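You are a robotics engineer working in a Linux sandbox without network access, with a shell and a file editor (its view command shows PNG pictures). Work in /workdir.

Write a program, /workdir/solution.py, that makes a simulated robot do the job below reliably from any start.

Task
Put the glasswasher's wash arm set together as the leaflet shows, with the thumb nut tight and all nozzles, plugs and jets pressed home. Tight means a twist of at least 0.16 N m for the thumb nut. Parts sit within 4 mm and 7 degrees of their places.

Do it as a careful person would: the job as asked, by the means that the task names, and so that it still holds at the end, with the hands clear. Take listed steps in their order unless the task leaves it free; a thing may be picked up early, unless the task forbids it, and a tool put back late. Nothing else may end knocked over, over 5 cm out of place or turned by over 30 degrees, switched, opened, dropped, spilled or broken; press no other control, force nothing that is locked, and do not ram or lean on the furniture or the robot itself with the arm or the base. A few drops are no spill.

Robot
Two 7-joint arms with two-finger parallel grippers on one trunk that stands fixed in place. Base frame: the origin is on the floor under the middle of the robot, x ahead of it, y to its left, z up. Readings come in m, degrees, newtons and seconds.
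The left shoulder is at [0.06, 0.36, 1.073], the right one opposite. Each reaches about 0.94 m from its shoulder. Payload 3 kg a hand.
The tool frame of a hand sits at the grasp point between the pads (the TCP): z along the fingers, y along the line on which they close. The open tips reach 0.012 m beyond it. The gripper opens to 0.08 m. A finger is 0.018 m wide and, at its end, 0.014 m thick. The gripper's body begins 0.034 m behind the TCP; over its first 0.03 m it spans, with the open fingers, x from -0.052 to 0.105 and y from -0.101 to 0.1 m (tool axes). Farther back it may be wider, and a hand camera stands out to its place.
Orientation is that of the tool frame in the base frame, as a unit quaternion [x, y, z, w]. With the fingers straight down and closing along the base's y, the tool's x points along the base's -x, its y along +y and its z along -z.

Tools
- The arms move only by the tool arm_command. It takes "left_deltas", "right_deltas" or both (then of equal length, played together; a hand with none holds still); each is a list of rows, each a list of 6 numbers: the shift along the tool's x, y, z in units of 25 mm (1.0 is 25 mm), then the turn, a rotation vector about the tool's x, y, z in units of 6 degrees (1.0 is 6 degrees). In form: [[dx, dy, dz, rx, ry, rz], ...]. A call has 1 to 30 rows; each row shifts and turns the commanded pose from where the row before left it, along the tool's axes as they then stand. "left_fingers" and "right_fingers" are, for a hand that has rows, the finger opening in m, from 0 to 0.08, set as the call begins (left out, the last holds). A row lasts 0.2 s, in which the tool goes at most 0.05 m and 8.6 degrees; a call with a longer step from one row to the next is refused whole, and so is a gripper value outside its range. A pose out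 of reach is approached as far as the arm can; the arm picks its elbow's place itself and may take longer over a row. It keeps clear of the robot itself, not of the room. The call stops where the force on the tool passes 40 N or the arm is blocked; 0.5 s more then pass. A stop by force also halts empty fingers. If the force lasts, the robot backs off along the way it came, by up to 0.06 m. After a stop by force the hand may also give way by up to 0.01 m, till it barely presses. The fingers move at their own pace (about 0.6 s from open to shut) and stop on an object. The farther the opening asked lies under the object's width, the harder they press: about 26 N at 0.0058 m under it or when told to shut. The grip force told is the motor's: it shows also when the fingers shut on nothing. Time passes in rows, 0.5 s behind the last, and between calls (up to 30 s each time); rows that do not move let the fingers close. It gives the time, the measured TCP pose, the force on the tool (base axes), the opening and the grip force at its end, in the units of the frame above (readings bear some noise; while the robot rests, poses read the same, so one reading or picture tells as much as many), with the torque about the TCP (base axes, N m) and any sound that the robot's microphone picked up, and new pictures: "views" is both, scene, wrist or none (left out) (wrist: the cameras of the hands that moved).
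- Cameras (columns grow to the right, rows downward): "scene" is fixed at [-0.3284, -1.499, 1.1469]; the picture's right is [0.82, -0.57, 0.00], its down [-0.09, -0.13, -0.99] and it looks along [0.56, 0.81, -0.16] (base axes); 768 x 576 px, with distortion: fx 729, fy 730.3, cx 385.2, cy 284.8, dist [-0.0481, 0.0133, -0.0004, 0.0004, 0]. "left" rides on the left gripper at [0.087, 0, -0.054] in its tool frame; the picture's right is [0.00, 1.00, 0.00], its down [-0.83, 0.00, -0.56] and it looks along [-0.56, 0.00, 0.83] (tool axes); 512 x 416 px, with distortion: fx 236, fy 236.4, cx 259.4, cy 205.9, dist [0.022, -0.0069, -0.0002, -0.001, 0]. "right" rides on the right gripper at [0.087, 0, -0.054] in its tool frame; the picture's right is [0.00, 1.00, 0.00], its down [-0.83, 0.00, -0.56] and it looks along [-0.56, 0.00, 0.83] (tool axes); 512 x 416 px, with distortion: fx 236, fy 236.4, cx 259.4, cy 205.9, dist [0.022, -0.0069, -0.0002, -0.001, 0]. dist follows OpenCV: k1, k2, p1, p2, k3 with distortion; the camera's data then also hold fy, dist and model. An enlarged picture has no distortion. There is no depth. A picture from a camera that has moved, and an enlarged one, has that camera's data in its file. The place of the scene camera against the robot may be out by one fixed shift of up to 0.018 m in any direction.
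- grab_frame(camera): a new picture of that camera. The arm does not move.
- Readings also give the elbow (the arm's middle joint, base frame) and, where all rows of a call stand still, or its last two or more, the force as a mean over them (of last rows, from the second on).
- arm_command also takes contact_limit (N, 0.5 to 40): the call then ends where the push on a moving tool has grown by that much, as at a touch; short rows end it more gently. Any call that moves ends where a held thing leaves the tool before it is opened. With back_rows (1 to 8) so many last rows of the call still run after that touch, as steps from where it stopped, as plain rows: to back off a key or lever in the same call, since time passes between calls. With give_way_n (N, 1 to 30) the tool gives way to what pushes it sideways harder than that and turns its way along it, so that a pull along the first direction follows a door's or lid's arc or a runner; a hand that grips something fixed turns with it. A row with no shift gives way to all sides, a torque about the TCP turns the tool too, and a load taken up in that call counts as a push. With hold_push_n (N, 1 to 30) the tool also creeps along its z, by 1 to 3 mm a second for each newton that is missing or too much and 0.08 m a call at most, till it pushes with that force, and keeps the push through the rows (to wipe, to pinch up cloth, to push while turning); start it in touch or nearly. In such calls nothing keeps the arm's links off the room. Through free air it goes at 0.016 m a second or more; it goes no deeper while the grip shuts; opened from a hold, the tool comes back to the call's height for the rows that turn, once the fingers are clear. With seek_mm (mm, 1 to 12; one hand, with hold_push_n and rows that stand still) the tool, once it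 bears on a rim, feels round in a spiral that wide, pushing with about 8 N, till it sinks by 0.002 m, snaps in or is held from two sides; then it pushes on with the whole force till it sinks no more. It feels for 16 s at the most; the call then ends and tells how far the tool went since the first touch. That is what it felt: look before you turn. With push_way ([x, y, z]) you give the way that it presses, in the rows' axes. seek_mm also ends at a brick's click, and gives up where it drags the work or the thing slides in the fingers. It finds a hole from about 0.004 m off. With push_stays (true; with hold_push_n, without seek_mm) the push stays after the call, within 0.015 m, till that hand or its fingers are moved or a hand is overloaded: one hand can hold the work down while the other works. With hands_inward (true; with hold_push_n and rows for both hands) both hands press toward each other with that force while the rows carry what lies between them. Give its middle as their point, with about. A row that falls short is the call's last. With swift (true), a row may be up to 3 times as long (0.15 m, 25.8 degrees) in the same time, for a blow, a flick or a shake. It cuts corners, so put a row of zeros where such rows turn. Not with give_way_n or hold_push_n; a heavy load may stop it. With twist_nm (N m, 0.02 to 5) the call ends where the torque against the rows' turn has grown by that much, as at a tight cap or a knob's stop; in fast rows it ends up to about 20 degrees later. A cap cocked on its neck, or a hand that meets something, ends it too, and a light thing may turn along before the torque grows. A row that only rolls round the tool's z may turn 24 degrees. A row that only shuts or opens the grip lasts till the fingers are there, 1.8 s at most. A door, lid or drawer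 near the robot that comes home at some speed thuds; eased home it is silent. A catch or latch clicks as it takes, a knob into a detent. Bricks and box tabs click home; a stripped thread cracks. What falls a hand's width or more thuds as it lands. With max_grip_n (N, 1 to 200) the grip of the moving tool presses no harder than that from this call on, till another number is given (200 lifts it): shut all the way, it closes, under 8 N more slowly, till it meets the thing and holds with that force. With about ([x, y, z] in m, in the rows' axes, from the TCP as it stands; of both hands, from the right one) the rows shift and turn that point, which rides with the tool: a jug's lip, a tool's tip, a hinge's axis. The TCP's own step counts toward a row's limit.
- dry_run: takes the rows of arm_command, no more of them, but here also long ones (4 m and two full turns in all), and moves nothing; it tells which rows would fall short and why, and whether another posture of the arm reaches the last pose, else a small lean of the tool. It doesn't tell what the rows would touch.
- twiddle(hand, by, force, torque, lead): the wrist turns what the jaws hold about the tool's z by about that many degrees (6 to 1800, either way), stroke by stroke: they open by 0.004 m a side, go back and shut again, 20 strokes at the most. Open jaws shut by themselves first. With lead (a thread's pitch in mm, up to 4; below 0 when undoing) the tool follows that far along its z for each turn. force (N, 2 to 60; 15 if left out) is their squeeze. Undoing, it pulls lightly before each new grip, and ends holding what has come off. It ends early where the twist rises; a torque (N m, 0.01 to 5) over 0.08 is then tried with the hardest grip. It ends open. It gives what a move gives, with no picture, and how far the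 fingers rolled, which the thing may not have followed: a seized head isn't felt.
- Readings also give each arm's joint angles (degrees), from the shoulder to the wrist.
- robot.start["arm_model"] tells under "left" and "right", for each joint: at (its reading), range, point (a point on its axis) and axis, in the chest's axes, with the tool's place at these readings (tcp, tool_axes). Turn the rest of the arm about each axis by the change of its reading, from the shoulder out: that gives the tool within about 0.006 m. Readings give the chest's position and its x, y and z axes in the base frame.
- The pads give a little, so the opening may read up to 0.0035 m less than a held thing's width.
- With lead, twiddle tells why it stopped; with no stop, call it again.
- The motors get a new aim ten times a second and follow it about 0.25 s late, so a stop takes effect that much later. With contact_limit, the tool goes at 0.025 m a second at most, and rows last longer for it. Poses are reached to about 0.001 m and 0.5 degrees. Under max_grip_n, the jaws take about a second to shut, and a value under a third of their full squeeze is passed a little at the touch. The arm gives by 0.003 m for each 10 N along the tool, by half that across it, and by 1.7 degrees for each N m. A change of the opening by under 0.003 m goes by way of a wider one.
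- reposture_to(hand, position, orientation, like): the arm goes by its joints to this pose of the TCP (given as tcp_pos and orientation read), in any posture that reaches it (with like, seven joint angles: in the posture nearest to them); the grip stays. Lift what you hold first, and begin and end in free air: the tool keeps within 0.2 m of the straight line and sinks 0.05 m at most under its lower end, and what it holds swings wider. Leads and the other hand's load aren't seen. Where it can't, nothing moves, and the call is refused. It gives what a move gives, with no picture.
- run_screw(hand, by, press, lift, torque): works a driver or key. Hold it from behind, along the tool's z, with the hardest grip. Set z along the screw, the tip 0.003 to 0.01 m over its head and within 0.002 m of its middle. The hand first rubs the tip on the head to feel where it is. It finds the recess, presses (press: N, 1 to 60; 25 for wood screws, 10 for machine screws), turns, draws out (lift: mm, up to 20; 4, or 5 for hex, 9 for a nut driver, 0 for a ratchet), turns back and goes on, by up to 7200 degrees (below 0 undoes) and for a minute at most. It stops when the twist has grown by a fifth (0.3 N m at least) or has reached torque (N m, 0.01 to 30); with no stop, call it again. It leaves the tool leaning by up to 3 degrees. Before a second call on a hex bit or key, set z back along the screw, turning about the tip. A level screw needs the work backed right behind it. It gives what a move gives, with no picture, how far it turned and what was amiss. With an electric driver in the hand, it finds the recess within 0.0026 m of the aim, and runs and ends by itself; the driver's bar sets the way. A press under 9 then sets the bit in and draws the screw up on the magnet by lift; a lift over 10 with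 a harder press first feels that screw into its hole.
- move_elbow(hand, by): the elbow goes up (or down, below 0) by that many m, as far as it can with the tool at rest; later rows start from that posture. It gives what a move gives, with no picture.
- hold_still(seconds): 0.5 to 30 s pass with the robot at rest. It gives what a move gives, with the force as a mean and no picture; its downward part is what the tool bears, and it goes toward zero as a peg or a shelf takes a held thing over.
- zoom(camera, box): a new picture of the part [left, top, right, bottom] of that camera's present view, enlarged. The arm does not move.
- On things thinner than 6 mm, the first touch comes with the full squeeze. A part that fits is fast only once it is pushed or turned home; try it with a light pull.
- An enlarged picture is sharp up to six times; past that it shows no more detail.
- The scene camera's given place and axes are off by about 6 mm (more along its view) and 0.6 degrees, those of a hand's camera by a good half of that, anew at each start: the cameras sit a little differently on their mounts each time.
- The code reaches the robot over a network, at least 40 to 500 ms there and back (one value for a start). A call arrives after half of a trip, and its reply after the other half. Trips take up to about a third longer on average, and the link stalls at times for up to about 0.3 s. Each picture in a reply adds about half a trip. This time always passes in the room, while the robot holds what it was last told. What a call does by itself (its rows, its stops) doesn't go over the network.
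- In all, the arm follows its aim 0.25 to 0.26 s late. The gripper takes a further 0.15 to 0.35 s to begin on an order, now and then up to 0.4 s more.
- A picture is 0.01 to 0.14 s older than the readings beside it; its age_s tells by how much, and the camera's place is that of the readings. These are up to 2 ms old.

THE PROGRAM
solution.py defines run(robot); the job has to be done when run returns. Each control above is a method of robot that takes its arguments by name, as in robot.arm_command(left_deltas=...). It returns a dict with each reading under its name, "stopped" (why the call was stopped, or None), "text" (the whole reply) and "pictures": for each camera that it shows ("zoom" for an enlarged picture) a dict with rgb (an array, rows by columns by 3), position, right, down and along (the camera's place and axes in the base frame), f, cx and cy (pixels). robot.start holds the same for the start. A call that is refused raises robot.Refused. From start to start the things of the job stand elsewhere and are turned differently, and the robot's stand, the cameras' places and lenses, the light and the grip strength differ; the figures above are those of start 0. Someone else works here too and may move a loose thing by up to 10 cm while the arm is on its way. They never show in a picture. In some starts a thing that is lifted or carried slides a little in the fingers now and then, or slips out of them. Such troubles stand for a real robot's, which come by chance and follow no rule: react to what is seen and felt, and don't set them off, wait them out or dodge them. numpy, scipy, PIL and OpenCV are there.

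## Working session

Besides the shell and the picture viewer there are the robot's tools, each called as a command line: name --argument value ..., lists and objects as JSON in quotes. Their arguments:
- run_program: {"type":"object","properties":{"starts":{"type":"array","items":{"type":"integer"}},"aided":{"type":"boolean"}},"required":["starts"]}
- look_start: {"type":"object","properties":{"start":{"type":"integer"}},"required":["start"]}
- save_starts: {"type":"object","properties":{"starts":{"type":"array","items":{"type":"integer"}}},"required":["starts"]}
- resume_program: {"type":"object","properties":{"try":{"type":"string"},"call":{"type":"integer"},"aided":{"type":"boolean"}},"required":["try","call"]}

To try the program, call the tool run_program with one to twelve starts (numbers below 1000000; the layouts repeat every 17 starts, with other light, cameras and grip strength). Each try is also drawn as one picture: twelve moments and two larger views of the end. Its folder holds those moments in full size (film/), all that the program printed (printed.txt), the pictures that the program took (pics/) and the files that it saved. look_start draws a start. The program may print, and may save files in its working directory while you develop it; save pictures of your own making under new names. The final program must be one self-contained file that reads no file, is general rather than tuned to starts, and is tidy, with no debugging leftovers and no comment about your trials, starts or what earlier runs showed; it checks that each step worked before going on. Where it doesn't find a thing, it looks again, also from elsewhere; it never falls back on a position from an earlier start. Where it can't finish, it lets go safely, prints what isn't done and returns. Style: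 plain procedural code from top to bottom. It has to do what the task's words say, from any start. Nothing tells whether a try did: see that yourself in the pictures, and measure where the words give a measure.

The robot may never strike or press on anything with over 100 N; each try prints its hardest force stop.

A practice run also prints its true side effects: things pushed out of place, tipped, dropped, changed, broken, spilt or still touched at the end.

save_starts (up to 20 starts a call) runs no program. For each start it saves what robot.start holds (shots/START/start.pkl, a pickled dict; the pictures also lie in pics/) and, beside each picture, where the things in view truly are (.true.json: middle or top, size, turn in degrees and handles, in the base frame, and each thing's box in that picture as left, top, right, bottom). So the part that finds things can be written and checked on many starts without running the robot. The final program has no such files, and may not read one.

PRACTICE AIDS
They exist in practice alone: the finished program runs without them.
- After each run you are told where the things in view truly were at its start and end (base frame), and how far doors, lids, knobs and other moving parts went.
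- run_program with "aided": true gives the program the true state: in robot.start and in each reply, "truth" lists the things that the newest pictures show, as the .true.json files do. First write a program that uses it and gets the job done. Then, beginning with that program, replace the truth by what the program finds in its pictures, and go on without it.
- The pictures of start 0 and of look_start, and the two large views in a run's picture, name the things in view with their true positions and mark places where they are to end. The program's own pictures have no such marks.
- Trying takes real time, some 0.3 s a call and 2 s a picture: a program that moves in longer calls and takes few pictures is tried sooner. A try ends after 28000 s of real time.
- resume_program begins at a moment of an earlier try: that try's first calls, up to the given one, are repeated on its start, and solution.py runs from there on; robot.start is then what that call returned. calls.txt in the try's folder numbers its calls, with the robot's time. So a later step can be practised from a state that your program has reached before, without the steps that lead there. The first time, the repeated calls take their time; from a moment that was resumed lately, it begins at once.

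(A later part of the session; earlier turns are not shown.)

```bash
cd /workdir; cat src/10_base.py src/20_motion.py src/30_camera.py src/35_shapes.py
```

```text
"""Puts the glasswasher's wash arm set together.

Lengths are metres and angles degrees. A pose is a 4 x 4 matrix in the base frame.
"""
import itertools

import cv2
import numpy as np
from scipy.ndimage import binary_fill_holes
from scipy.spatial import KDTree
from scipy.spatial.transform import Rotation

MM = 0.001
HANDS = ("left", "right")
SIDE = {"left": 1, "right": -1}
OTHER = {"left": "right", "right": "left"}
UP = np.array([0.0, 0.0, 1.0])
FINGERS_DOWN = np.diag([-1.0, 1.0, -1.0])

# What is known of the robot and of the bench. run() fills both.
rig = {}
bench = {}


class Trouble(Exception):
    """A step did not work."""


def first(entry):
    return entry[0]


# ---------------------------------------------------------------- geometry

def unit(v):
    v = np.asarray(v, float)
    return v / max(np.linalg.norm(v), 1e-12)


def turn(axis, degrees):
    return Rotation.from_rotvec(unit(axis) * np.radians(degrees)).as_matrix()


def turn_between(a, b):
    """The least rotation that takes direction a to direction b."""
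    axis = np.cross(a, b)
    if np.linalg.norm(axis) < 1e-9:
        axis = np.cross(a, [0.6, 0.64, 0.48])
    return turn(axis, angle_between(a, b))


def angle_between(a, b):
    return np.degrees(np.arccos(np.clip(unit(a) @ unit(b), -1, 1)))


def rotation_vector(rotation):
    return Rotation.from_matrix(rotation).as_rotvec(degrees=True)


def wrap(angle, period=360):
    return (angle + period / 2) % period - period / 2


def bearing(v):
    return np.degrees(np.arctan2(v[1], v[0]))


def level(yaw):
    """The level unit vector with this bearing."""
    return turn(UP, yaw)[:, 0]


def pose(position=(0, 0, 0), rotation=np.eye(3)):
    result = np.eye(4)
    result[:3, :3] = rotation
    result[:3, 3] = position
    return result


def inverse(p):
    return pose(-p[:3, :3].T @ p[:3, 3], p[:3, :3].T)


def apply(p, points):
    return np.asarray(points, float) @ p[:3, :3].T + p[:3, 3]


def shifted(p, by):
    return pose(p[:3, 3] + by, p[:3, :3])


def distance(a, b):
    return np.linalg.norm(a[:3, 3] - b[:3, 3])


def hand_rotation(yaw=0, pitch=0, roll=0):
    """Fingers down. Yaw is the way the camera faces, and pitch lifts its gaze."""
    return turn(UP, yaw) @ FINGERS_DOWN @ turn([0, 1, 0], -pitch) @ turn([1, 0, 0], roll)


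# ---------------------------------------------------------------- moving the arms

def call(control, **arguments):
    reply = getattr(rig["robot"], control)(**arguments)
    if control != "dry_run" and "left_tcp_pos" in reply:
        rig["reading"] = reply
    return reply


def tcp(hand):
    reading = rig["reading"]
    return pose(reading[hand + "_tcp_pos"], Rotation.from_quat(reading[hand + "_orientation"]).as_matrix())


def opening(hand):
    return rig["reading"][hand + "_grip_width"]


def force(hand):
    return np.array(rig["reading"][hand + "_ft_force"])


def shoulder(hand):
    return np.array(rig["reading"]["chest position"]) + [0.06, 0.36 * SIDE[hand], 0]


def stretch(hand, goal):
    """How far the wrist is from the shoulder at this pose. The arm is straight at 0.72 m."""
    wrist = goal[:3, 3] - 0.207 * goal[:3, 2] - shoulder(hand)
    along = wrist @ goal[:3, 2]
    return np.hypot(along, np.linalg.norm(wrist - along * goal[:3, 2]) - 0.088)


def heading(hand, goal):
    """The hand's yaw, counted through the range of its last joint."""
    quaternion = Rotation.from_matrix(goal[:3, :3] @ FINGERS_DOWN).as_quat()
    middle = bearing(goal[:3, 3] - shoulder(hand)) - 45 * SIDE[hand]
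    return middle + wrap(np.degrees(2 * np.arctan2(quaternion[2], quaternion[3])) - middle)


def line(hand, start, goal, pace=0.04, swing=8.0):
    """Poses along the straight way from start to goal, turning the way the wrist can."""
    yaws = [heading(hand, p) for p in (start, goal)]
    leans = [rotation_vector(turn(UP, -yaw) @ p[:3, :3] @ FINGERS_DOWN) for yaw, p in zip(yaws, (start, goal))]
    angle = np.hypot(yaws[1] - yaws[0], np.linalg.norm(leans[1] - leans[0]))
    count = int(np.ceil(max(distance(start, goal) / pace, angle / swing, 1)))
    poses = []
    for share in np.arange(1, count + 1) / count:
        lean = Rotation.from_rotvec(leans[0] + share * (leans[1] - leans[0]), degrees=True).as_matrix()
        rotation = turn(UP, yaws[0] + share * (yaws[1] - yaws[0])) @ lean @ FINGERS_DOWN
        poses.append(pose(start[:3, 3] + share * (goal[:3, 3] - start[:3, 3]), rotation))
    return poses


def path(hand, start, goals, pace=0.04, swing=8.0):
    poses = [start]
    for goal in goals:
        poses += line(hand, poses[-1], goal, pace, swing)
    return poses


def rows_of(poses):
    steps = [inverse(a) @ b for a, b in zip(poses, poses[1:])]
    return [[*map(float, s[:3, 3] / 0.025), *map(float, rotation_vector(s[:3, :3]) / 6)] for s in steps]


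def move(hand, *goals, pace=0.04, swing=8.0, rest=0, fingers=None, **options):
    """Moves the hand in straight lines through the goals. Returns why it stopped early, or None."""
    poses = path(hand, rig["aim"][hand], goals, pace, swing)
    rows = rows_of(poses + [poses[-1]] * rest)
    if fingers is not None:
        options[hand + "_fingers"] = float(np.clip(fingers, 0, 0.08))
    stopped = None
    while rows and not stopped:
        reply = call("arm_command", **{hand + "_deltas": rows[:30]}, **options)
        stopped = reply["stopped"] or ("out of reach" if "out of reach" in reply["text"] else None)
        rows = rows[30:]
    strayed = distance(tcp(hand), poses[-1]) > 6 * MM
    rig["aim"][hand] = tcp(hand) if stopped or strayed or "hold_push_n" in options else poses[-1]
    return stopped


def ease_down(hand, goal, lifts=(12, 8, 4, 0)):
    """Comes down on the goal in steps (mm above it). Each makes up for half the error that friction left in the last."""
    for lift in lifts:
        stopped = move(hand, shifted(goal, lift * MM * UP), rest=1)
        if stopped:
            raise Trouble(f"the {hand} hand was stopped on its way down ({stopped})")
        aim, here = rig["aim"][hand], tcp(hand)
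        error = np.concatenate([(here - aim)[:3, 3] * [1, 1, 0], rotation_vector(here[:3, :3] @ aim[:3, :3].T)])
        rig["aim"][hand] = nudged(aim, error / 2, np.eye(3))


def push_down(hand, newtons):
    """Presses straight down for a moment. Tells whether something snapped in."""
    way = [float(v) for v in -tcp(hand)[2, :3]]
    move(hand, rig["aim"][hand], rest=8, hold_push_n=newtons, push_way=way)
    return "snap" in str(rig["reading"].get("heard"))


def set_fingers(hand, width, **options):
    move(hand, rig["aim"][hand], fingers=width, **options)
    return opening(hand)


# ---------------------------------------------------------------- cameras

def given_pose(picture):
    axes = np.column_stack([picture["right"], picture["down"], picture["along"]])
    return pose(picture["position"], Rotation.from_matrix(axes).as_matrix())


def view_of(hand, picture):
    """A picture with its camera's corrected pose and the pose of the hand that took it."""
    given = given_pose(picture)
    rgb = np.ascontiguousarray(picture["rgb"])
    f, middle = picture["f"], np.array([picture["cx"], picture["cy"]])
    if "dist" in picture:
        lens = np.array([[f, 0, middle[0]], [0, picture["fy"], middle[1]], [0, 0, 1]])
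        plain = np.array([[f, 0, middle[0]], [0, f, middle[1]], [0, 0, 1]])
        rgb = cv2.undistort(rgb, lens, np.array(picture["dist"], float), None, plain)
    return {"hand": hand, "rgb": rgb, "f": f, "middle": middle, "given": given, "opening": opening(hand),
            "camera": given @ rig["correction"][hand], "tool": given @ inverse(rig["mount"][hand])}


def camera_at(hand, tool):
    return tool @ rig["mount"][hand] @ rig["correction"][hand]


def project(view, points):
    local = apply(inverse(view["camera"]), points)
    return local[..., :2] / np.maximum(local[..., 2:], 0.01) * view["f"] + view["middle"]


def rays(view, pixels):
    flat = (np.asarray(pixels, float) - view["middle"]) / view["f"]
    return np.concatenate([flat, np.ones_like(flat[..., :1])], axis=-1) @ view["camera"][:3, :3].T


def at_height(view, pixels, z):
    origin, ray = view["camera"][:3, 3], rays(view, pixels)
    return origin + ray * ((z - origin[2]) / np.minimum(ray[..., 2:], -1e-3))


def look(hand, points, margin=0.01):
    """An enlarged picture that takes in these points and a margin round them."""
    lens = rig["lens"][hand]
    size = np.array(lens["rgb"].shape[1::-1], float)
    local = apply(inverse(camera_at(hand, tcp(hand))), np.reshape(points, (-1, 3)))
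    depth = np.maximum(local[:, 2:], 0.03)
    pixels = local[:, :2] / depth * lens["f"] + [lens["cx"], lens["cy"]]
    spare = margin / depth * lens["f"]
    low = np.clip((pixels - spare).min(axis=0), 0, size)
    high = np.clip((pixels + spare).max(axis=0), 0, size)
    half = size * np.clip(((high - low) / size).max(), 1 / 6, 1) / 2
    middle = np.clip((low + high) / 2, half, size - half)
    box = [int(round(v)) for v in (*(middle - half), *(middle + half))]
    return view_of(hand, call("zoom", camera=hand, box=box)["pictures"]["zoom"])


def look_over(hand):
    """The part of the camera's field that the fingers leave free, pieced together from enlargements."""
    lens = rig["lens"][hand]
    height, width = lens["rgb"].shape[:2]
    across, down = int(0.42 * width), int(0.42 * height)
    tiles = []
    for left, top in itertools.product((width // 2 - across + 2, width // 2 - 2), (0, down - 4)):
        box = [left, top, left + across, top + down]
        tiles.append(view_of(hand, call("zoom", camera=hand, box=box)["pictures"]["zoom"]))
    whole = dict(tiles[0], rgb=np.zeros((int(1.95 * height), int(1.96 * width), 3), np.float32))
    for tile in tiles:
        scale = whole["f"] / tile["f"]
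        placing = np.column_stack([scale * np.eye(2), whole["middle"] - scale * tile["middle"]])
        size = whole["rgb"].shape[1::-1]
        piece = cv2.warpAffine(tile["rgb"], placing, size, borderMode=cv2.BORDER_REPLICATE).astype(np.float32)
        covered = cv2.warpAffine(np.ones(tile["rgb"].shape[:2], np.uint8), placing, size, flags=cv2.INTER_NEAREST) > 0
        shared = covered & (whole["rgb"].min(axis=-1) > 10)
        gain = np.median(whole["rgb"][shared] / (piece[shared] + 0.5)) if shared.any() else 1
        whole["rgb"][covered] = gain * piece[covered]
    return whole


def look_wide(hand):
    return view_of(hand, call("grab_frame", camera=hand)["pictures"][hand])


def calibrate(hand):
    """Finds the camera's colour cast, and how it really sits on the hand from the way it sees the open fingers."""
    lens = rig["lens"][hand] = call("grab_frame", camera=hand)["pictures"][hand]
    mount = rig["mount"][hand] = inverse(tcp(hand)) @ given_pose(lens)
    rig["correction"][hand] = np.eye(4)
    colours = np.float32(lens["rgb"]).reshape(-1, 3)
    greys = colours[(colours.max(axis=1) < 250) & (colours.min(axis=1) > np.maximum(0.7 * colours.max(axis=1), 40))]
    rig["white"][hand] = np.median(greys.mean(axis=1, keepdims=True) / greys, axis=0)
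    fingers = dict(fingers_shape(opening(hand)), boxes=[])
    views = []
    for edges in np.split(fingers["lines"], 2):
        view = look(hand, apply(tcp(hand), edges), 10 * MM)
        views.append({"rgb": view["rgb"], "f": view["f"], "middle": view["middle"], "camera": mount})
    seen, support = fit(fingers, np.eye(4), views, (9, 9, 16), 0.5, mount[:3, :3])
    rig["correction"][hand] = inverse(seen @ mount) @ mount
    return support > 0.6


# ---------------------------------------------------------------- the shapes of things (mm)

FAINT = 0.005


def make_shape(profile=(), rims=(), lines=(), boxes=(), holes=()):
    """A shape in its own frame: z is up and the origin is in the middle of its underside.

    profile: (radius, z) of a turned body; boxes: (low corner, high corner); holes: (x, radius, floor z).
    Its visible edges are the profile's outline, rims (x, radius, z) and lines (one end, other end).
    """
    parts = {"profile": profile, "rims": rims, "lines": lines, "boxes": boxes, "holes": holes}
    return {name: np.array(value, float) * MM for name, value in parts.items()}


def on_both_fingers(points, width):
    one = np.array(points) + [0, width / 2 / MM, 0]
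    return np.concatenate([one, one * [1, -1, 1]])


def finger_blocks(width):
    """Boxes round the two fingers (tool frame) when they are this far apart."""
    blocks = [[(-9.5, -1, -7.5), (9.5, 15, 12)], [(-10.5, 8, -15), (10.5, 21, -7)], [(-11, 11, -34), (11, 27, -15)]]
    return np.sort(on_both_fingers(blocks, width), axis=1)


def fingers_shape(width):
    """The two fingers, with the edges of theirs that the hand's camera sees."""
    edges = [[(6.50, -1.26, 10.59), (6.51, 8.06, 10.84)], [(9.11, 9.41, 6.17), (9.11, 9.47, -6.02)],
             [(8.55, 8.00, -6.87), (-8.55, 7.99, -6.90)], [(-9.30, 7.59, -6.10), (-9.30, 0.50, -5.91)],
             [(-8.86, 0.22, -5.83), (-8.64, 0.05, -0.27)], [(-8.92, 8.41, -7.32), (-10.05, 16.38, -21.19)],
             [(9.05, 16.10, -7.34), (10.42, 23.65, -20.71)]]
    return make_shape(lines=on_both_fingers(edges, width), boxes=finger_blocks(width))


def turned_shape(profile, rims, bore=None):
    return make_shape(profile, [(0, radius, z) for radius, z in rims], holes=[(0, bore, -1)] if bore else ())


def peg_shape(stem, shoulder, head, crown, height, dot=None):
    """A head on a stem, given by their radii and the heights where the head begins and ends."""
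    profile = [(stem - 1.2, 0), (stem, 1.2), (stem, shoulder), (head, shoulder + 0.01), (head, height - 3), (crown, height)]
    return turned_shape(profile, profile[:2] + profile[3:] + ([(dot, height)] if dot else []))


def bar_shape(length, width, height, holes, saddle=False):
    """An arm along x. Its holes are (distance from the middle, radius) on either side of the bore."""
    low, high = (-length / 2, -width / 2, 0), (length / 2, width / 2, height)
    corners = [np.where(choice, high, low) for choice in itertools.product((0, 1), repeat=3)]
    lines = [(corners[i], corners[i + k]) for i in range(8) for k in (1, 2, 4) if not i & k]
    boxes = [(low, high)]
    for side in (-1, 1) if saddle else ():
        cheek = [(11.7 * side, 16.01), (11.7 * side, 22.7), (15.8 * side, 27.2), (16.4 * side, 27.2), (16.4 * side, 16.01)]
        lines += [((x, -12, z), (x, 12, z)) for x, z in cheek[:2] + cheek[3:]]
        lines += [((a[0], y, a[1]), (b[0], y, b[1])) for y in (-12, 12) for a, b in zip(cheek, cheek[1:])]
        boxes += [np.sort([(inner * side, -12, 16), (16.4 * side, 12, top)], axis=0) for inner, top in ((11.7, 22.7), (14.8, 25.8))]
    holes = [(0, 7.4, -1)] + [(side * x, radius, 4) for side in (-1, 1) for x, radius in holes]
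    return make_shape(rims=[(x, radius, height) for x, radius, _ in holes], lines=lines, boxes=boxes, holes=holes)


SHAPES = {
    "hub": turned_shape([(78, 0), (78, 3), (71.5, 12), (20.3, 12.01), (20.3, 30), (18, 34), (7, 34.01), (7, 79),
                         (5.7, 81), (3.7, 81.01), (3.7, 92.6), (2.95, 94)],
                        [(78, 3), (71.5, 12), (20.3, 12.02), (18, 34), (7, 34.02), (5.7, 81), (2.95, 94)]),
    "strainer": turned_shape([(28.8, 0), (28.8, 20)], [(28.8, 0), (28.8, 20), (22.7, 20)], 20.6),
    "ring": turned_shape([(14.9, 0), (14.9, 8)], [(14.9, 0), (14.9, 8), (7.45, 7)], 7.45),
    "wash arm": bar_shape(292, 32, 16, [(40, 4.7), (69, 4.7), (98, 4.7), (130, 7.15)], saddle=True),
    "rinse arm": bar_shape(244, 21.6, 14, [(58, 3.8), (108, 3.8)]),
    "nut": turned_shape([(10.8, 0), (10.8, 16), (16.6, 16.01), (16.6, 25.8), (14.5, 28)],
                        [(10.8, 0), (16.6, 16.02), (16.6, 25.8), (14.5, 28)]),
    "nozzle": peg_shape(4.5, 10, 7.5, 5.7, 25, 2.95),
    "plug": peg_shape(6.9, 10, 11, 9.4, 23),
    "jet": peg_shape(3.5, 9, 6.1, 4.1, 23, 1.15),
}
COUNTS = {"hub": 1, "wash arm": 1, "rinse arm": 1, "strainer": 1, "nozzle": 6, "plug": 2, "jet": 4, "nut": 1, "ring": 2}
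PEGS = ("nozzle", "plug", "jet")
ARMS = ("wash arm", "rinse arm")

# The leaflet: what goes on the spindle, with the height of its seat, and then which holes of which arm the pegs take.
STACK = (("strainer", 12), ("ring", 34), ("wash arm", 42), ("rinse arm", 58), ("ring", 72), ("nut", 81))
HOLES = {"nozzle": ("wash arm", (40, 69, 98)), "plug": ("wash arm", (130,)), "jet": ("rinse arm", (58, 108))}
SPINDLE_TOP = 94 * MM
```

```bash
cd /workdir; cat src/40_fit.py src/50_room.py
```

```text
# ---------------------------------------------------------------- fitting a shape to the edges in pictures

def inside(shape, points, skin=0.0):
    """Which of these points, given in the shape's own frame, lie deeper than skin in its material."""
    x, y, z = np.moveaxis(points, -1, 0)
    result = np.zeros(x.shape, bool)
    if len(shape["profile"]):
        radii, heights = shape["profile"].T
        result |= np.hypot(x, y) < np.interp(z, heights, radii, left=0, right=0) - skin
    for low, high in shape["boxes"]:
        result |= ((points > low + skin) & (points < high - skin)).all(axis=-1)
    for along, radius, floor in shape["holes"]:
        result &= (np.hypot(x - along, y) > radius + skin) | (z < floor)
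    return result


def outline(shape, eye, spacing):
    """Points and directions along a shape's edges as seen from the eye, in the shape's own frame."""
    lines = list(shape["lines"])
    for (r0, z0), (r1, z1) in zip(shape["profile"], shape["profile"][1:]):
        if z1 - z0 > 1.5 * MM:
            cosine = (r0 + (eye[2] - z0) * (r1 - r0) / (z1 - z0)) / max(np.hypot(*eye[:2]), 1e-6)
            for side in (-1, 1) if abs(cosine) < 1 else ():
                way = level(bearing(eye) + side * np.degrees(np.arccos(cosine)))
                lines.append((r0 * way + z0 * UP, r1 * way + z1 * UP))
    points, ways = [], []
    for a, b in lines:
        count = int(np.clip(np.linalg.norm(b - a) / spacing, 2, 60))
        points.append(a + (np.arange(count)[:, None] + 0.5) / count * (b - a))
        ways.append(np.tile(unit(b - a), (count, 1)))
    for along, radius, z in shape["rims"]:
        count = int(np.clip(2 * np.pi * radius / spacing, 12, 120))
        angles = np.arange(count) * 2 * np.pi / count
        cos, sin = np.cos(angles), np.sin(angles)
        points.append(np.column_stack([along + radius * cos, radius * sin, np.full(count, z)]))
        ways.append(np.column_stack([-sin, cos, np.zeros(count)]))
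    return np.vstack(points), np.vstack(ways)


def visible_edges(shape, place, view, blockers=()):
    """The points of a shape's edges that a view shows (base frame), with their normals in the picture."""
    eye = apply(inverse(place), view["camera"][:3, 3])
    points, ways = outline(shape, eye, 6 * np.linalg.norm(eye) / view["f"])
    steps = np.concatenate([[0.4, 0.8, 1.4, 2, 3], np.arange(4.5, 90, 3)])[:, None, None] * MM
    sight = points + steps * (eye - points) / np.linalg.norm(eye - points, axis=1, keepdims=True)
    shown = ~inside(shape, sight, 0.05 * MM).any(axis=0)
    if "opening" in view:
        blockers = [*blockers, (fingers_shape(view["opening"]), view["tool"])]
    for other, other_place in blockers:
        shown &= ~inside(other, apply(inverse(other_place) @ place, sight)).any(axis=0)
    pixels = project(view, apply(place, points))
    shown &= ((pixels > 3) & (pixels < np.array(view["rgb"].shape[1::-1]) - 4)).all(axis=1)
    along = project(view, apply(place, points + 0.1 * MM * ways)) - pixels
    normals = along[:, ::-1] * [1, -1] / np.maximum(np.linalg.norm(along, axis=1, keepdims=True), 1e-9)
    return apply(place, points[shown]), normals[shown]


def sample(image, pixels):
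    """Bilinear samples at an array (rows, columns, 2) of pixels."""
    return cv2.remap(image, pixels.astype(np.float32), None, cv2.INTER_LINEAR).reshape(*pixels.shape[:2], -1)


def smooth(view):
    if "smooth" not in view:
        view["smooth"] = cv2.GaussianBlur(view["rgb"].astype(np.float32), (0, 0), 0.9)
    return view["smooth"]


def edge_field(image):
    """The thin edges of an image as vectors at twice their angle, of a length up to one."""
    gx, gy = (cv2.Sobel(image, cv2.CV_32F, *order, scale=1 / 8) for order in ((1, 0), (0, 1)))
    cos, sin = (gx * gx - gy * gy).mean(axis=-1), 2 * (gx * gy).mean(axis=-1)
    power = np.hypot(cos, sin) + 1e-9
    angle = np.arctan2(sin, cos) / 2
    grid = np.dstack(np.meshgrid(np.arange(image.shape[1]), np.arange(image.shape[0])))
    step = np.dstack([np.cos(angle), np.sin(angle)])
    ridge = (power >= sample(power, grid + step)[..., 0]) & (power > sample(power, grid - step)[..., 0])
    faint = (FAINT * (image.mean(axis=-1) + 40)) ** 2
    return np.dstack([cos, sin]) * (ridge * power / (power ** 2 + faint ** 2))[..., None]


def blurred_edges(view, blur):
    if "edges" not in view:
        view["edges"] = edge_field(view.get("tinted", smooth(view)))
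    return cv2.GaussianBlur(view["edges"], (0, 0), blur) * np.float32(2.5 * blur)


def pixel_rates(view, points, pivot, axes):
    """How the points' pixels move with shifts along the axes (m) and turns about them (degrees)."""
    motions = [np.broadcast_to(axis, points.shape) for axis in axes.T]
    motions += [np.cross(axis, points - pivot) * np.pi / 180 for axis in axes.T]
    here = project(view, points)
    return np.stack([(project(view, points + 1e-5 * m) - here) / 1e-5 for m in motions], axis=-1)


def nudged(place, change, axes):
    rotation = Rotation.from_rotvec(axes @ change[3:], degrees=True).as_matrix()
    return pose(place[:3, 3] + axes @ change[:3], rotation @ place[:3, :3])


def search(shape, place, views, spread, axes, blockers):
    """The best of many random poses within the spread, narrowed down over a few rounds."""
    parts = []
    for view in views:
        points, normals = visible_edges(shape, place, view, blockers)
        if len(points):
            every = len(points) // 150 + 1
            points, (nx, ny) = points[::every], normals[::every].T
            rates = pixel_rates(view, points, place[:3, 3], axes) * spread
            parts.append((view, project(view, points), rates, np.column_stack([nx * nx - ny * ny, 2 * nx * ny])))
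    if not parts:
        return place
    sway = np.mean([np.sqrt((rates ** 2).mean(axis=(0, 1))) for _, _, rates, _ in parts], axis=0)
    random = np.random.default_rng(0)
    changes = random.uniform(-1, 1, (2000, 6))
    blur = 1.5
    while np.prod(np.maximum(sway / blur, 1)) > 600:
        blur *= 1.2
    while True:
        scores = 0
        for view, pixels, rates, doubled in parts:
            moved = pixels + np.einsum("pij,nj->npi", rates, changes)
            scores = scores + (sample(blurred_edges(view, blur), moved) * doubled).sum(axis=(1, 2))
        best = changes[np.argsort(-scores)[:25]]
        if blur <= 1.5:
            return nudged(place, best[0] * spread, axes)
        jitter = random.normal(size=(30, 25, 6)) * np.minimum(0.6 * blur / np.maximum(sway, 1e-9), 0.3)
        changes = np.clip(np.vstack([best, (best + jitter).reshape(-1, 6)]), -1, 1)
        blur /= 1.6


def edges_near(view, pixels, normals, reach):
    """Offsets (pixels) and strengths (0 to 1) of the edges that cross each point's normal."""
    steps = np.arange(-reach - 2, reach + 3)
    across = pixels[:, None] + steps[None, :, None] * normals[:, None]
    along = (normals[:, ::-1] * [1, -1])[:, None]
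    profile = sum(sample(smooth(view), across + shift * along) for shift in (-2, 0, 2)) / 3
    slope = np.sqrt(((profile[:, 2:] - profile[:, :-2]) ** 2).mean(axis=-1)) / 2
    before, here, after = slope[:, :-2], slope[:, 1:-1], slope[:, 2:]
    peak = (here > before) & (here >= after)
    offsets = steps[2:-2] + np.where(peak, (after - before) / np.maximum(4 * here - 2 * before - 2 * after, 1e-6), 0)
    faint = FAINT * (profile[:, 2:-2].mean(axis=-1) + 40)
    return offsets, peak * here ** 4 / (here ** 4 + faint ** 4) * (here / slope.max(axis=1, keepdims=True).clip(1e-6)) ** 0.5


def refine(shape, place, views, spread, axes, blockers, anchor):
    """Draws the shape's edges onto the nearest edges in the views. Also gives the share that found one."""
    support = 0.0
    for width in (3.0, 2.0, 1.4, 1.0):
        found = []
        for view in views:
            points, normals = visible_edges(shape, place, view, blockers)
            if len(points):
                rates = np.einsum("pi,pij->pj", normals, pixel_rates(view, points, place[:3, 3], axes))
                found.append((rates * spread, *edges_near(view, project(view, points), normals, int(3 * width) + 1)))
        if sum(len(part[0]) for part in found) < 12:
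            return place, 0.0
        rates, offsets, strengths = (np.concatenate(part) for part in zip(*found))
        drift = np.concatenate([axes.T @ (place[:3, 3] - anchor[:3, 3]),
                                axes.T @ rotation_vector(place[:3, :3] @ anchor[:3, :3].T)]) / spread
        change = np.zeros(6)
        for _ in range(6):
            match = strengths * np.exp(-0.5 * ((offsets - (rates @ change)[:, None]) / width) ** 2)
            shares = match / (match.sum(axis=1, keepdims=True) + 0.1) / (3 * width) ** 2
            change = np.linalg.solve(rates.T * shares.sum(axis=1) @ rates + 4 * np.eye(6),
                                     rates.T @ (shares * offsets).sum(axis=1) - 4 * drift)
        place = nudged(place, change * spread, axes)
        support = (strengths * (np.abs(offsets - (rates @ change)[:, None]) < 1.5)).max(axis=1).mean()
    return place, float(support)


def fit(shape, place, views, shift, tilt, axes=np.eye(3), blockers=()):
    """The pose near place at which the shape best fits the views, and how well it does (0 to 1).

    shift (mm) and tilt (degrees) say how far it may be off along and about each of the axes.
    """
    spread = np.maximum(np.concatenate([np.broadcast_to(shift, 3) * MM, np.broadcast_to(tilt, 3)]), 1e-6)
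    rough = search(shape, place, views, spread, axes, blockers)
    return refine(shape, rough, views, spread, axes, blockers, place)


# ---------------------------------------------------------------- keeping clear of things

# The palm, the box on its back, the camera's strut, the camera, the flange and the wrist (tool frame).
HAND_BODY = np.array([[(-20, -101, -105), (20, 101, -34)], [(-52, -18, -80), (-20, 18, -43)],
                      [(20, -8, -100), (75, 8, -60)], [(72, -15, -82), (105, 15, -46)],
                      [(-52, -98, -150), (52, 98, -100)], [(-66, -66, -280), (66, 66, -150)]]) * MM
TRAY_HALF = np.array([165, 135]) * MM
TRAY_FLOOR = 4 * MM
TRAY_RIM = 11 * MM
TRAY = make_shape(lines=[*[((-150, y, 11), (150, y, 11)) for y in (-135, 135)],
                         *[((x, -120, 11), (x, 120, 11)) for x in (-165, 165)]])


def box_skin(low, high, spacing=5 * MM):
    """Points on the faces of a box."""
    counts = np.ceil((np.subtract(high, low)) / spacing).astype(int) + 1
    grid = np.stack(np.meshgrid(*map(np.linspace, low, high, counts)), axis=-1).reshape(-1, 3)
    return grid[(np.isclose(grid, low) | np.isclose(grid, high)).any(axis=1)]


def circle(radius, z, spacing=4 * MM):
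    angles = np.linspace(0, 2 * np.pi, int(2 * np.pi * radius / spacing) + 4, endpoint=False)
    return np.column_stack([radius * np.cos(angles), radius * np.sin(angles), np.full(len(angles), z)])


def skin(kind):
    """Points on the surface of a part, in its own frame."""
    shape = SHAPES[kind]
    if "skin" not in shape:
        points = [box_skin(low, high, 6 * MM) for low, high in shape["boxes"]]
        for a, b in zip(shape["profile"], shape["profile"][1:]):
            points += [circle(*ring) for ring in np.linspace(b, a, int(np.linalg.norm(b - a) / (7 * MM)) + 1, False)]
        shape["skin"] = np.vstack(points + [circle(*ring) for ring in shape["profile"][:1]])
    return shape["skin"]


def bounds(kind):
    return np.array([skin(kind).min(axis=0), skin(kind).max(axis=0)])


def middle_of(thing):
    return apply(thing["place"], bounds(thing["kind"]).mean(axis=0))


def furnish(trays):
    """Notes the trays, with their rims, ribs and sockets, and the leaflet that stands behind them."""
    table = np.mean([tray[2, 3] for tray in trays.values()])
    trays = {side: pose([*tray[:2, 3], table], tray[:3, :3]) for side, tray in trays.items()}
    across = trays["left"][:3, 3] - trays["right"][:3, 3]
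    station = pose(trays["right"][:3, 3] + across / 2, turn(UP, bearing(across) - 90))
    rim = box_skin((*-TRAY_HALF, 0), (*TRAY_HALF, 4 * MM), 4 * MM)
    rim = rim[(np.abs(rim[:, :2]) > TRAY_HALF - 6 * MM).any(axis=1) & (rim[:, 2] > 0)] + [0, 0, 8 * MM]
    ribs = [box_skin(np.array([x - 4, near, 12]) * MM, np.array([x + 4, far, 12]) * MM)
            for x in (-85, 85) for near, far in ((-8, 31), (59, 109))]
    sockets = [circle((11 if abs(x + y) == 180 else 8.5) * MM, 16 * MM) + np.array([x, y, 0]) * MM
               for x in (-105, -35, 35, 105) for y in (-75, 0, 75)]
    sheet = box_skin((0, -0.213, 0), (0, 0.213, 0.305), 0.012) @ turn([0, 1, 0], 30).T
    foot = box_skin((0, -0.213, 6 * MM), (0.19, 0.213, 6 * MM), 0.012)
    bench.update(station=station, trays=trays, table=table)
    bench["leaflet"] = apply(station, np.vstack([sheet, foot]) + [TRAY_HALF[0], 0, 0])
    bench["fixed"] = np.vstack([apply(trays["left"], np.vstack([rim, *ribs])),
                                apply(trays["right"], np.vstack([rim, *sockets])), bench["leaflet"]])


def floor_at(points):
    """The height of the table, the tray or the hub's foot under these points."""
    height = np.zeros(np.shape(points)[:-1])
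    for tray in bench["trays"].values():
        height[(np.abs(apply(inverse(tray), points)[..., :2]) < TRAY_HALF).all(axis=-1)] = TRAY_FLOOR
    for hub in things_of("hub"):
        height[np.linalg.norm(apply(inverse(hub["place"]), points)[..., :2], axis=-1) < 73 * MM] = 12 * MM
    return bench["table"] + height


def things_of(kind):
    return [thing for thing in bench["things"] if thing["kind"] == kind]


def put_at(thing, place):
    """Notes a thing's new place. What is mounted on it goes along."""
    change = place @ inverse(thing["place"])
    thing["place"] = place
    for other in bench["things"]:
        if other.get("on") is thing:
            put_at(other, change @ other["place"])


def loose(kind):
    return [thing for thing in things_of(kind) if not thing.get("on") and not thing.get("held")]


def mounted(kind):
    return [thing for thing in things_of(kind) if thing.get("on")]


def load_of(hand):
    return next((thing for thing in bench["things"] if thing.get("held") == hand), None)


def obstacles(but=None):
    """Points on everything that stands on the table."""
    things = [thing for thing in bench["things"] if thing is not but and not thing.get("held")]
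    return np.vstack([bench["fixed"]] + [apply(thing["place"], skin(thing["kind"])) for thing in things])


def gap(boxes, place, points, enough=0.03):
    """The least distance from the points to boxes that stand at this place, or enough if it is more."""
    local = apply(inverse(place), points)
    near = ((local > boxes[:, 0].min(axis=0) - enough) & (local < boxes[:, 1].max(axis=0) + enough)).all(axis=1)
    beyond = np.maximum(boxes[:, 0] - local[near, None], local[near, None] - boxes[:, 1])
    distances = np.linalg.norm(np.maximum(beyond, 0), axis=-1) + np.minimum(beyond.max(axis=-1), 0)
    return distances.min(initial=enough)


def corners_of(boxes):
    return np.vstack([np.where(choice, boxes[:, 1], boxes[:, 0]) for choice in itertools.product((0, 1), repeat=3)])


def floor_gap(tool, boxes):
    corners = apply(tool, corners_of(boxes))
    return (corners[:, 2] - floor_at(corners)).min()


def clearances(tool, width, points, load=None):
    """How near the hand's body comes to these points or the table, and how near the fingers and their load come."""
    body = min(floor_gap(tool, HAND_BODY), gap(HAND_BODY, tool, points))
    fingers = gap(finger_blocks(width) * MM, tool, points)
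    if load:
        fingers = min(fingers, gap(bounds(load["kind"])[None], tool @ load["in hand"], points))
    return body, fingers


def twist(hand, tool):
    """How far the arm's last joint is from the middle of its range at this pose."""
    return heading(hand, tool) - bearing(tool[:3, 3] - shoulder(hand)) + 45 * SIDE[hand]


def strain(hand, tool):
    """A cost for how awkward this pose is for the arm. It is infinite out of reach."""
    turned, length = abs(twist(hand, tool)), stretch(hand, tool)
    if turned > 150 or length > 0.705:
        return np.inf
    return 0.5 * (turned / 150) ** 2 + (turned / 150) ** 6 + (max(length - 0.66, 0) / 0.04) ** 2


def crowding(room, wanted):
    """A cost for having only this much room. It is infinite where things touch."""
    return np.inf if room < 0.5 * MM else 8 * (max(wanted - room, 0) / wanted) ** 3


def effort(hand, tool, width, points, bound=np.inf, load=None):
    """A cost for coming down to this pose from above. The reckoning ends once it passes the bound."""
    cost = strain(hand, tool)
    for lift, share in ((0, 1), (0.025, 0.2), (0.06, 0.2)):
        if cost >= bound:
            return np.inf
        body, fingers = clearances(shifted(tool, lift * UP), width, points, load)
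        cost += share * (crowding(body, 12 * MM) + crowding(fingers, 5 * MM))
    return cost


def easiest(hand, tools, width, points, bound=np.inf):
    """The tool pose of the least effort among these, as (effort, pose)."""
    best = (np.inf, None)
    for tool in sorted(tools, key=lambda tool: strain(hand, tool)):
        best = min(best, (effort(hand, tool, width, points, min(best[0], bound)), tool), key=first)
    return best


def route(hand, goal):
    """The shortest way to the goal that keeps clear of everything, as a list of poses."""
    start, width, points, load = rig["aim"][hand], opening(hand), obstacles(), load_of(hand)
    wanted = min(0.022, *(min(clearances(end, width, points, load)) - 1 * MM for end in (start, goal)))
    front = bench["station"][0, 3] + 0.03
    ways = []
    for rise, fall, round_front in itertools.product(np.arange(0, 0.25, 0.03), np.arange(0, 0.25, 0.03), (0, 1)):
        way = [shifted(start, rise * UP), shifted(goal, fall * UP), goal]
        if round_front:
            way[1:1] = [shifted(p, [min(front - p[0, 3], 0), 0, 0]) for p in way[:2]]
        ways.append((sum(map(distance, [start] + way, way)) + 0.5 * (rise + fall), way))
    best, most = None, -np.inf
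    for _, way in sorted(ways, key=first):
        spare = 0
        for step in path(hand, start, way, 0.025, 10)[1:]:
            near_end = min(distance(step, start), distance(step, goal)) < 0.05
            spare = min(spare, min(clearances(step, width, points, load)) - (wanted if near_end else 0.022),
                        0.715 - stretch(hand, step))
            if spare <= most:
                break
        if spare > most:
            best, most = way, spare
        if most >= 0:
            break
    return [b for a, b in zip([start] + best, best) if not np.allclose(a, b)] or [goal]


def go(hand, goal):
    """Takes the hand through free air to the goal."""
    stopped = move(hand, *route(hand, goal), rest=1)
    if stopped:
        raise Trouble(f"the {hand} hand was stopped on its way ({stopped})")


def park(hand):
    aside = pose([0.33, 0.47 * SIDE[hand], bench["table"] + 0.33], hand_rotation())
    if distance(rig["aim"][hand], aside) > 0.02:
        go(hand, aside)


def travel(hand, goal):
    park(OTHER[hand])
    go(hand, goal)
```

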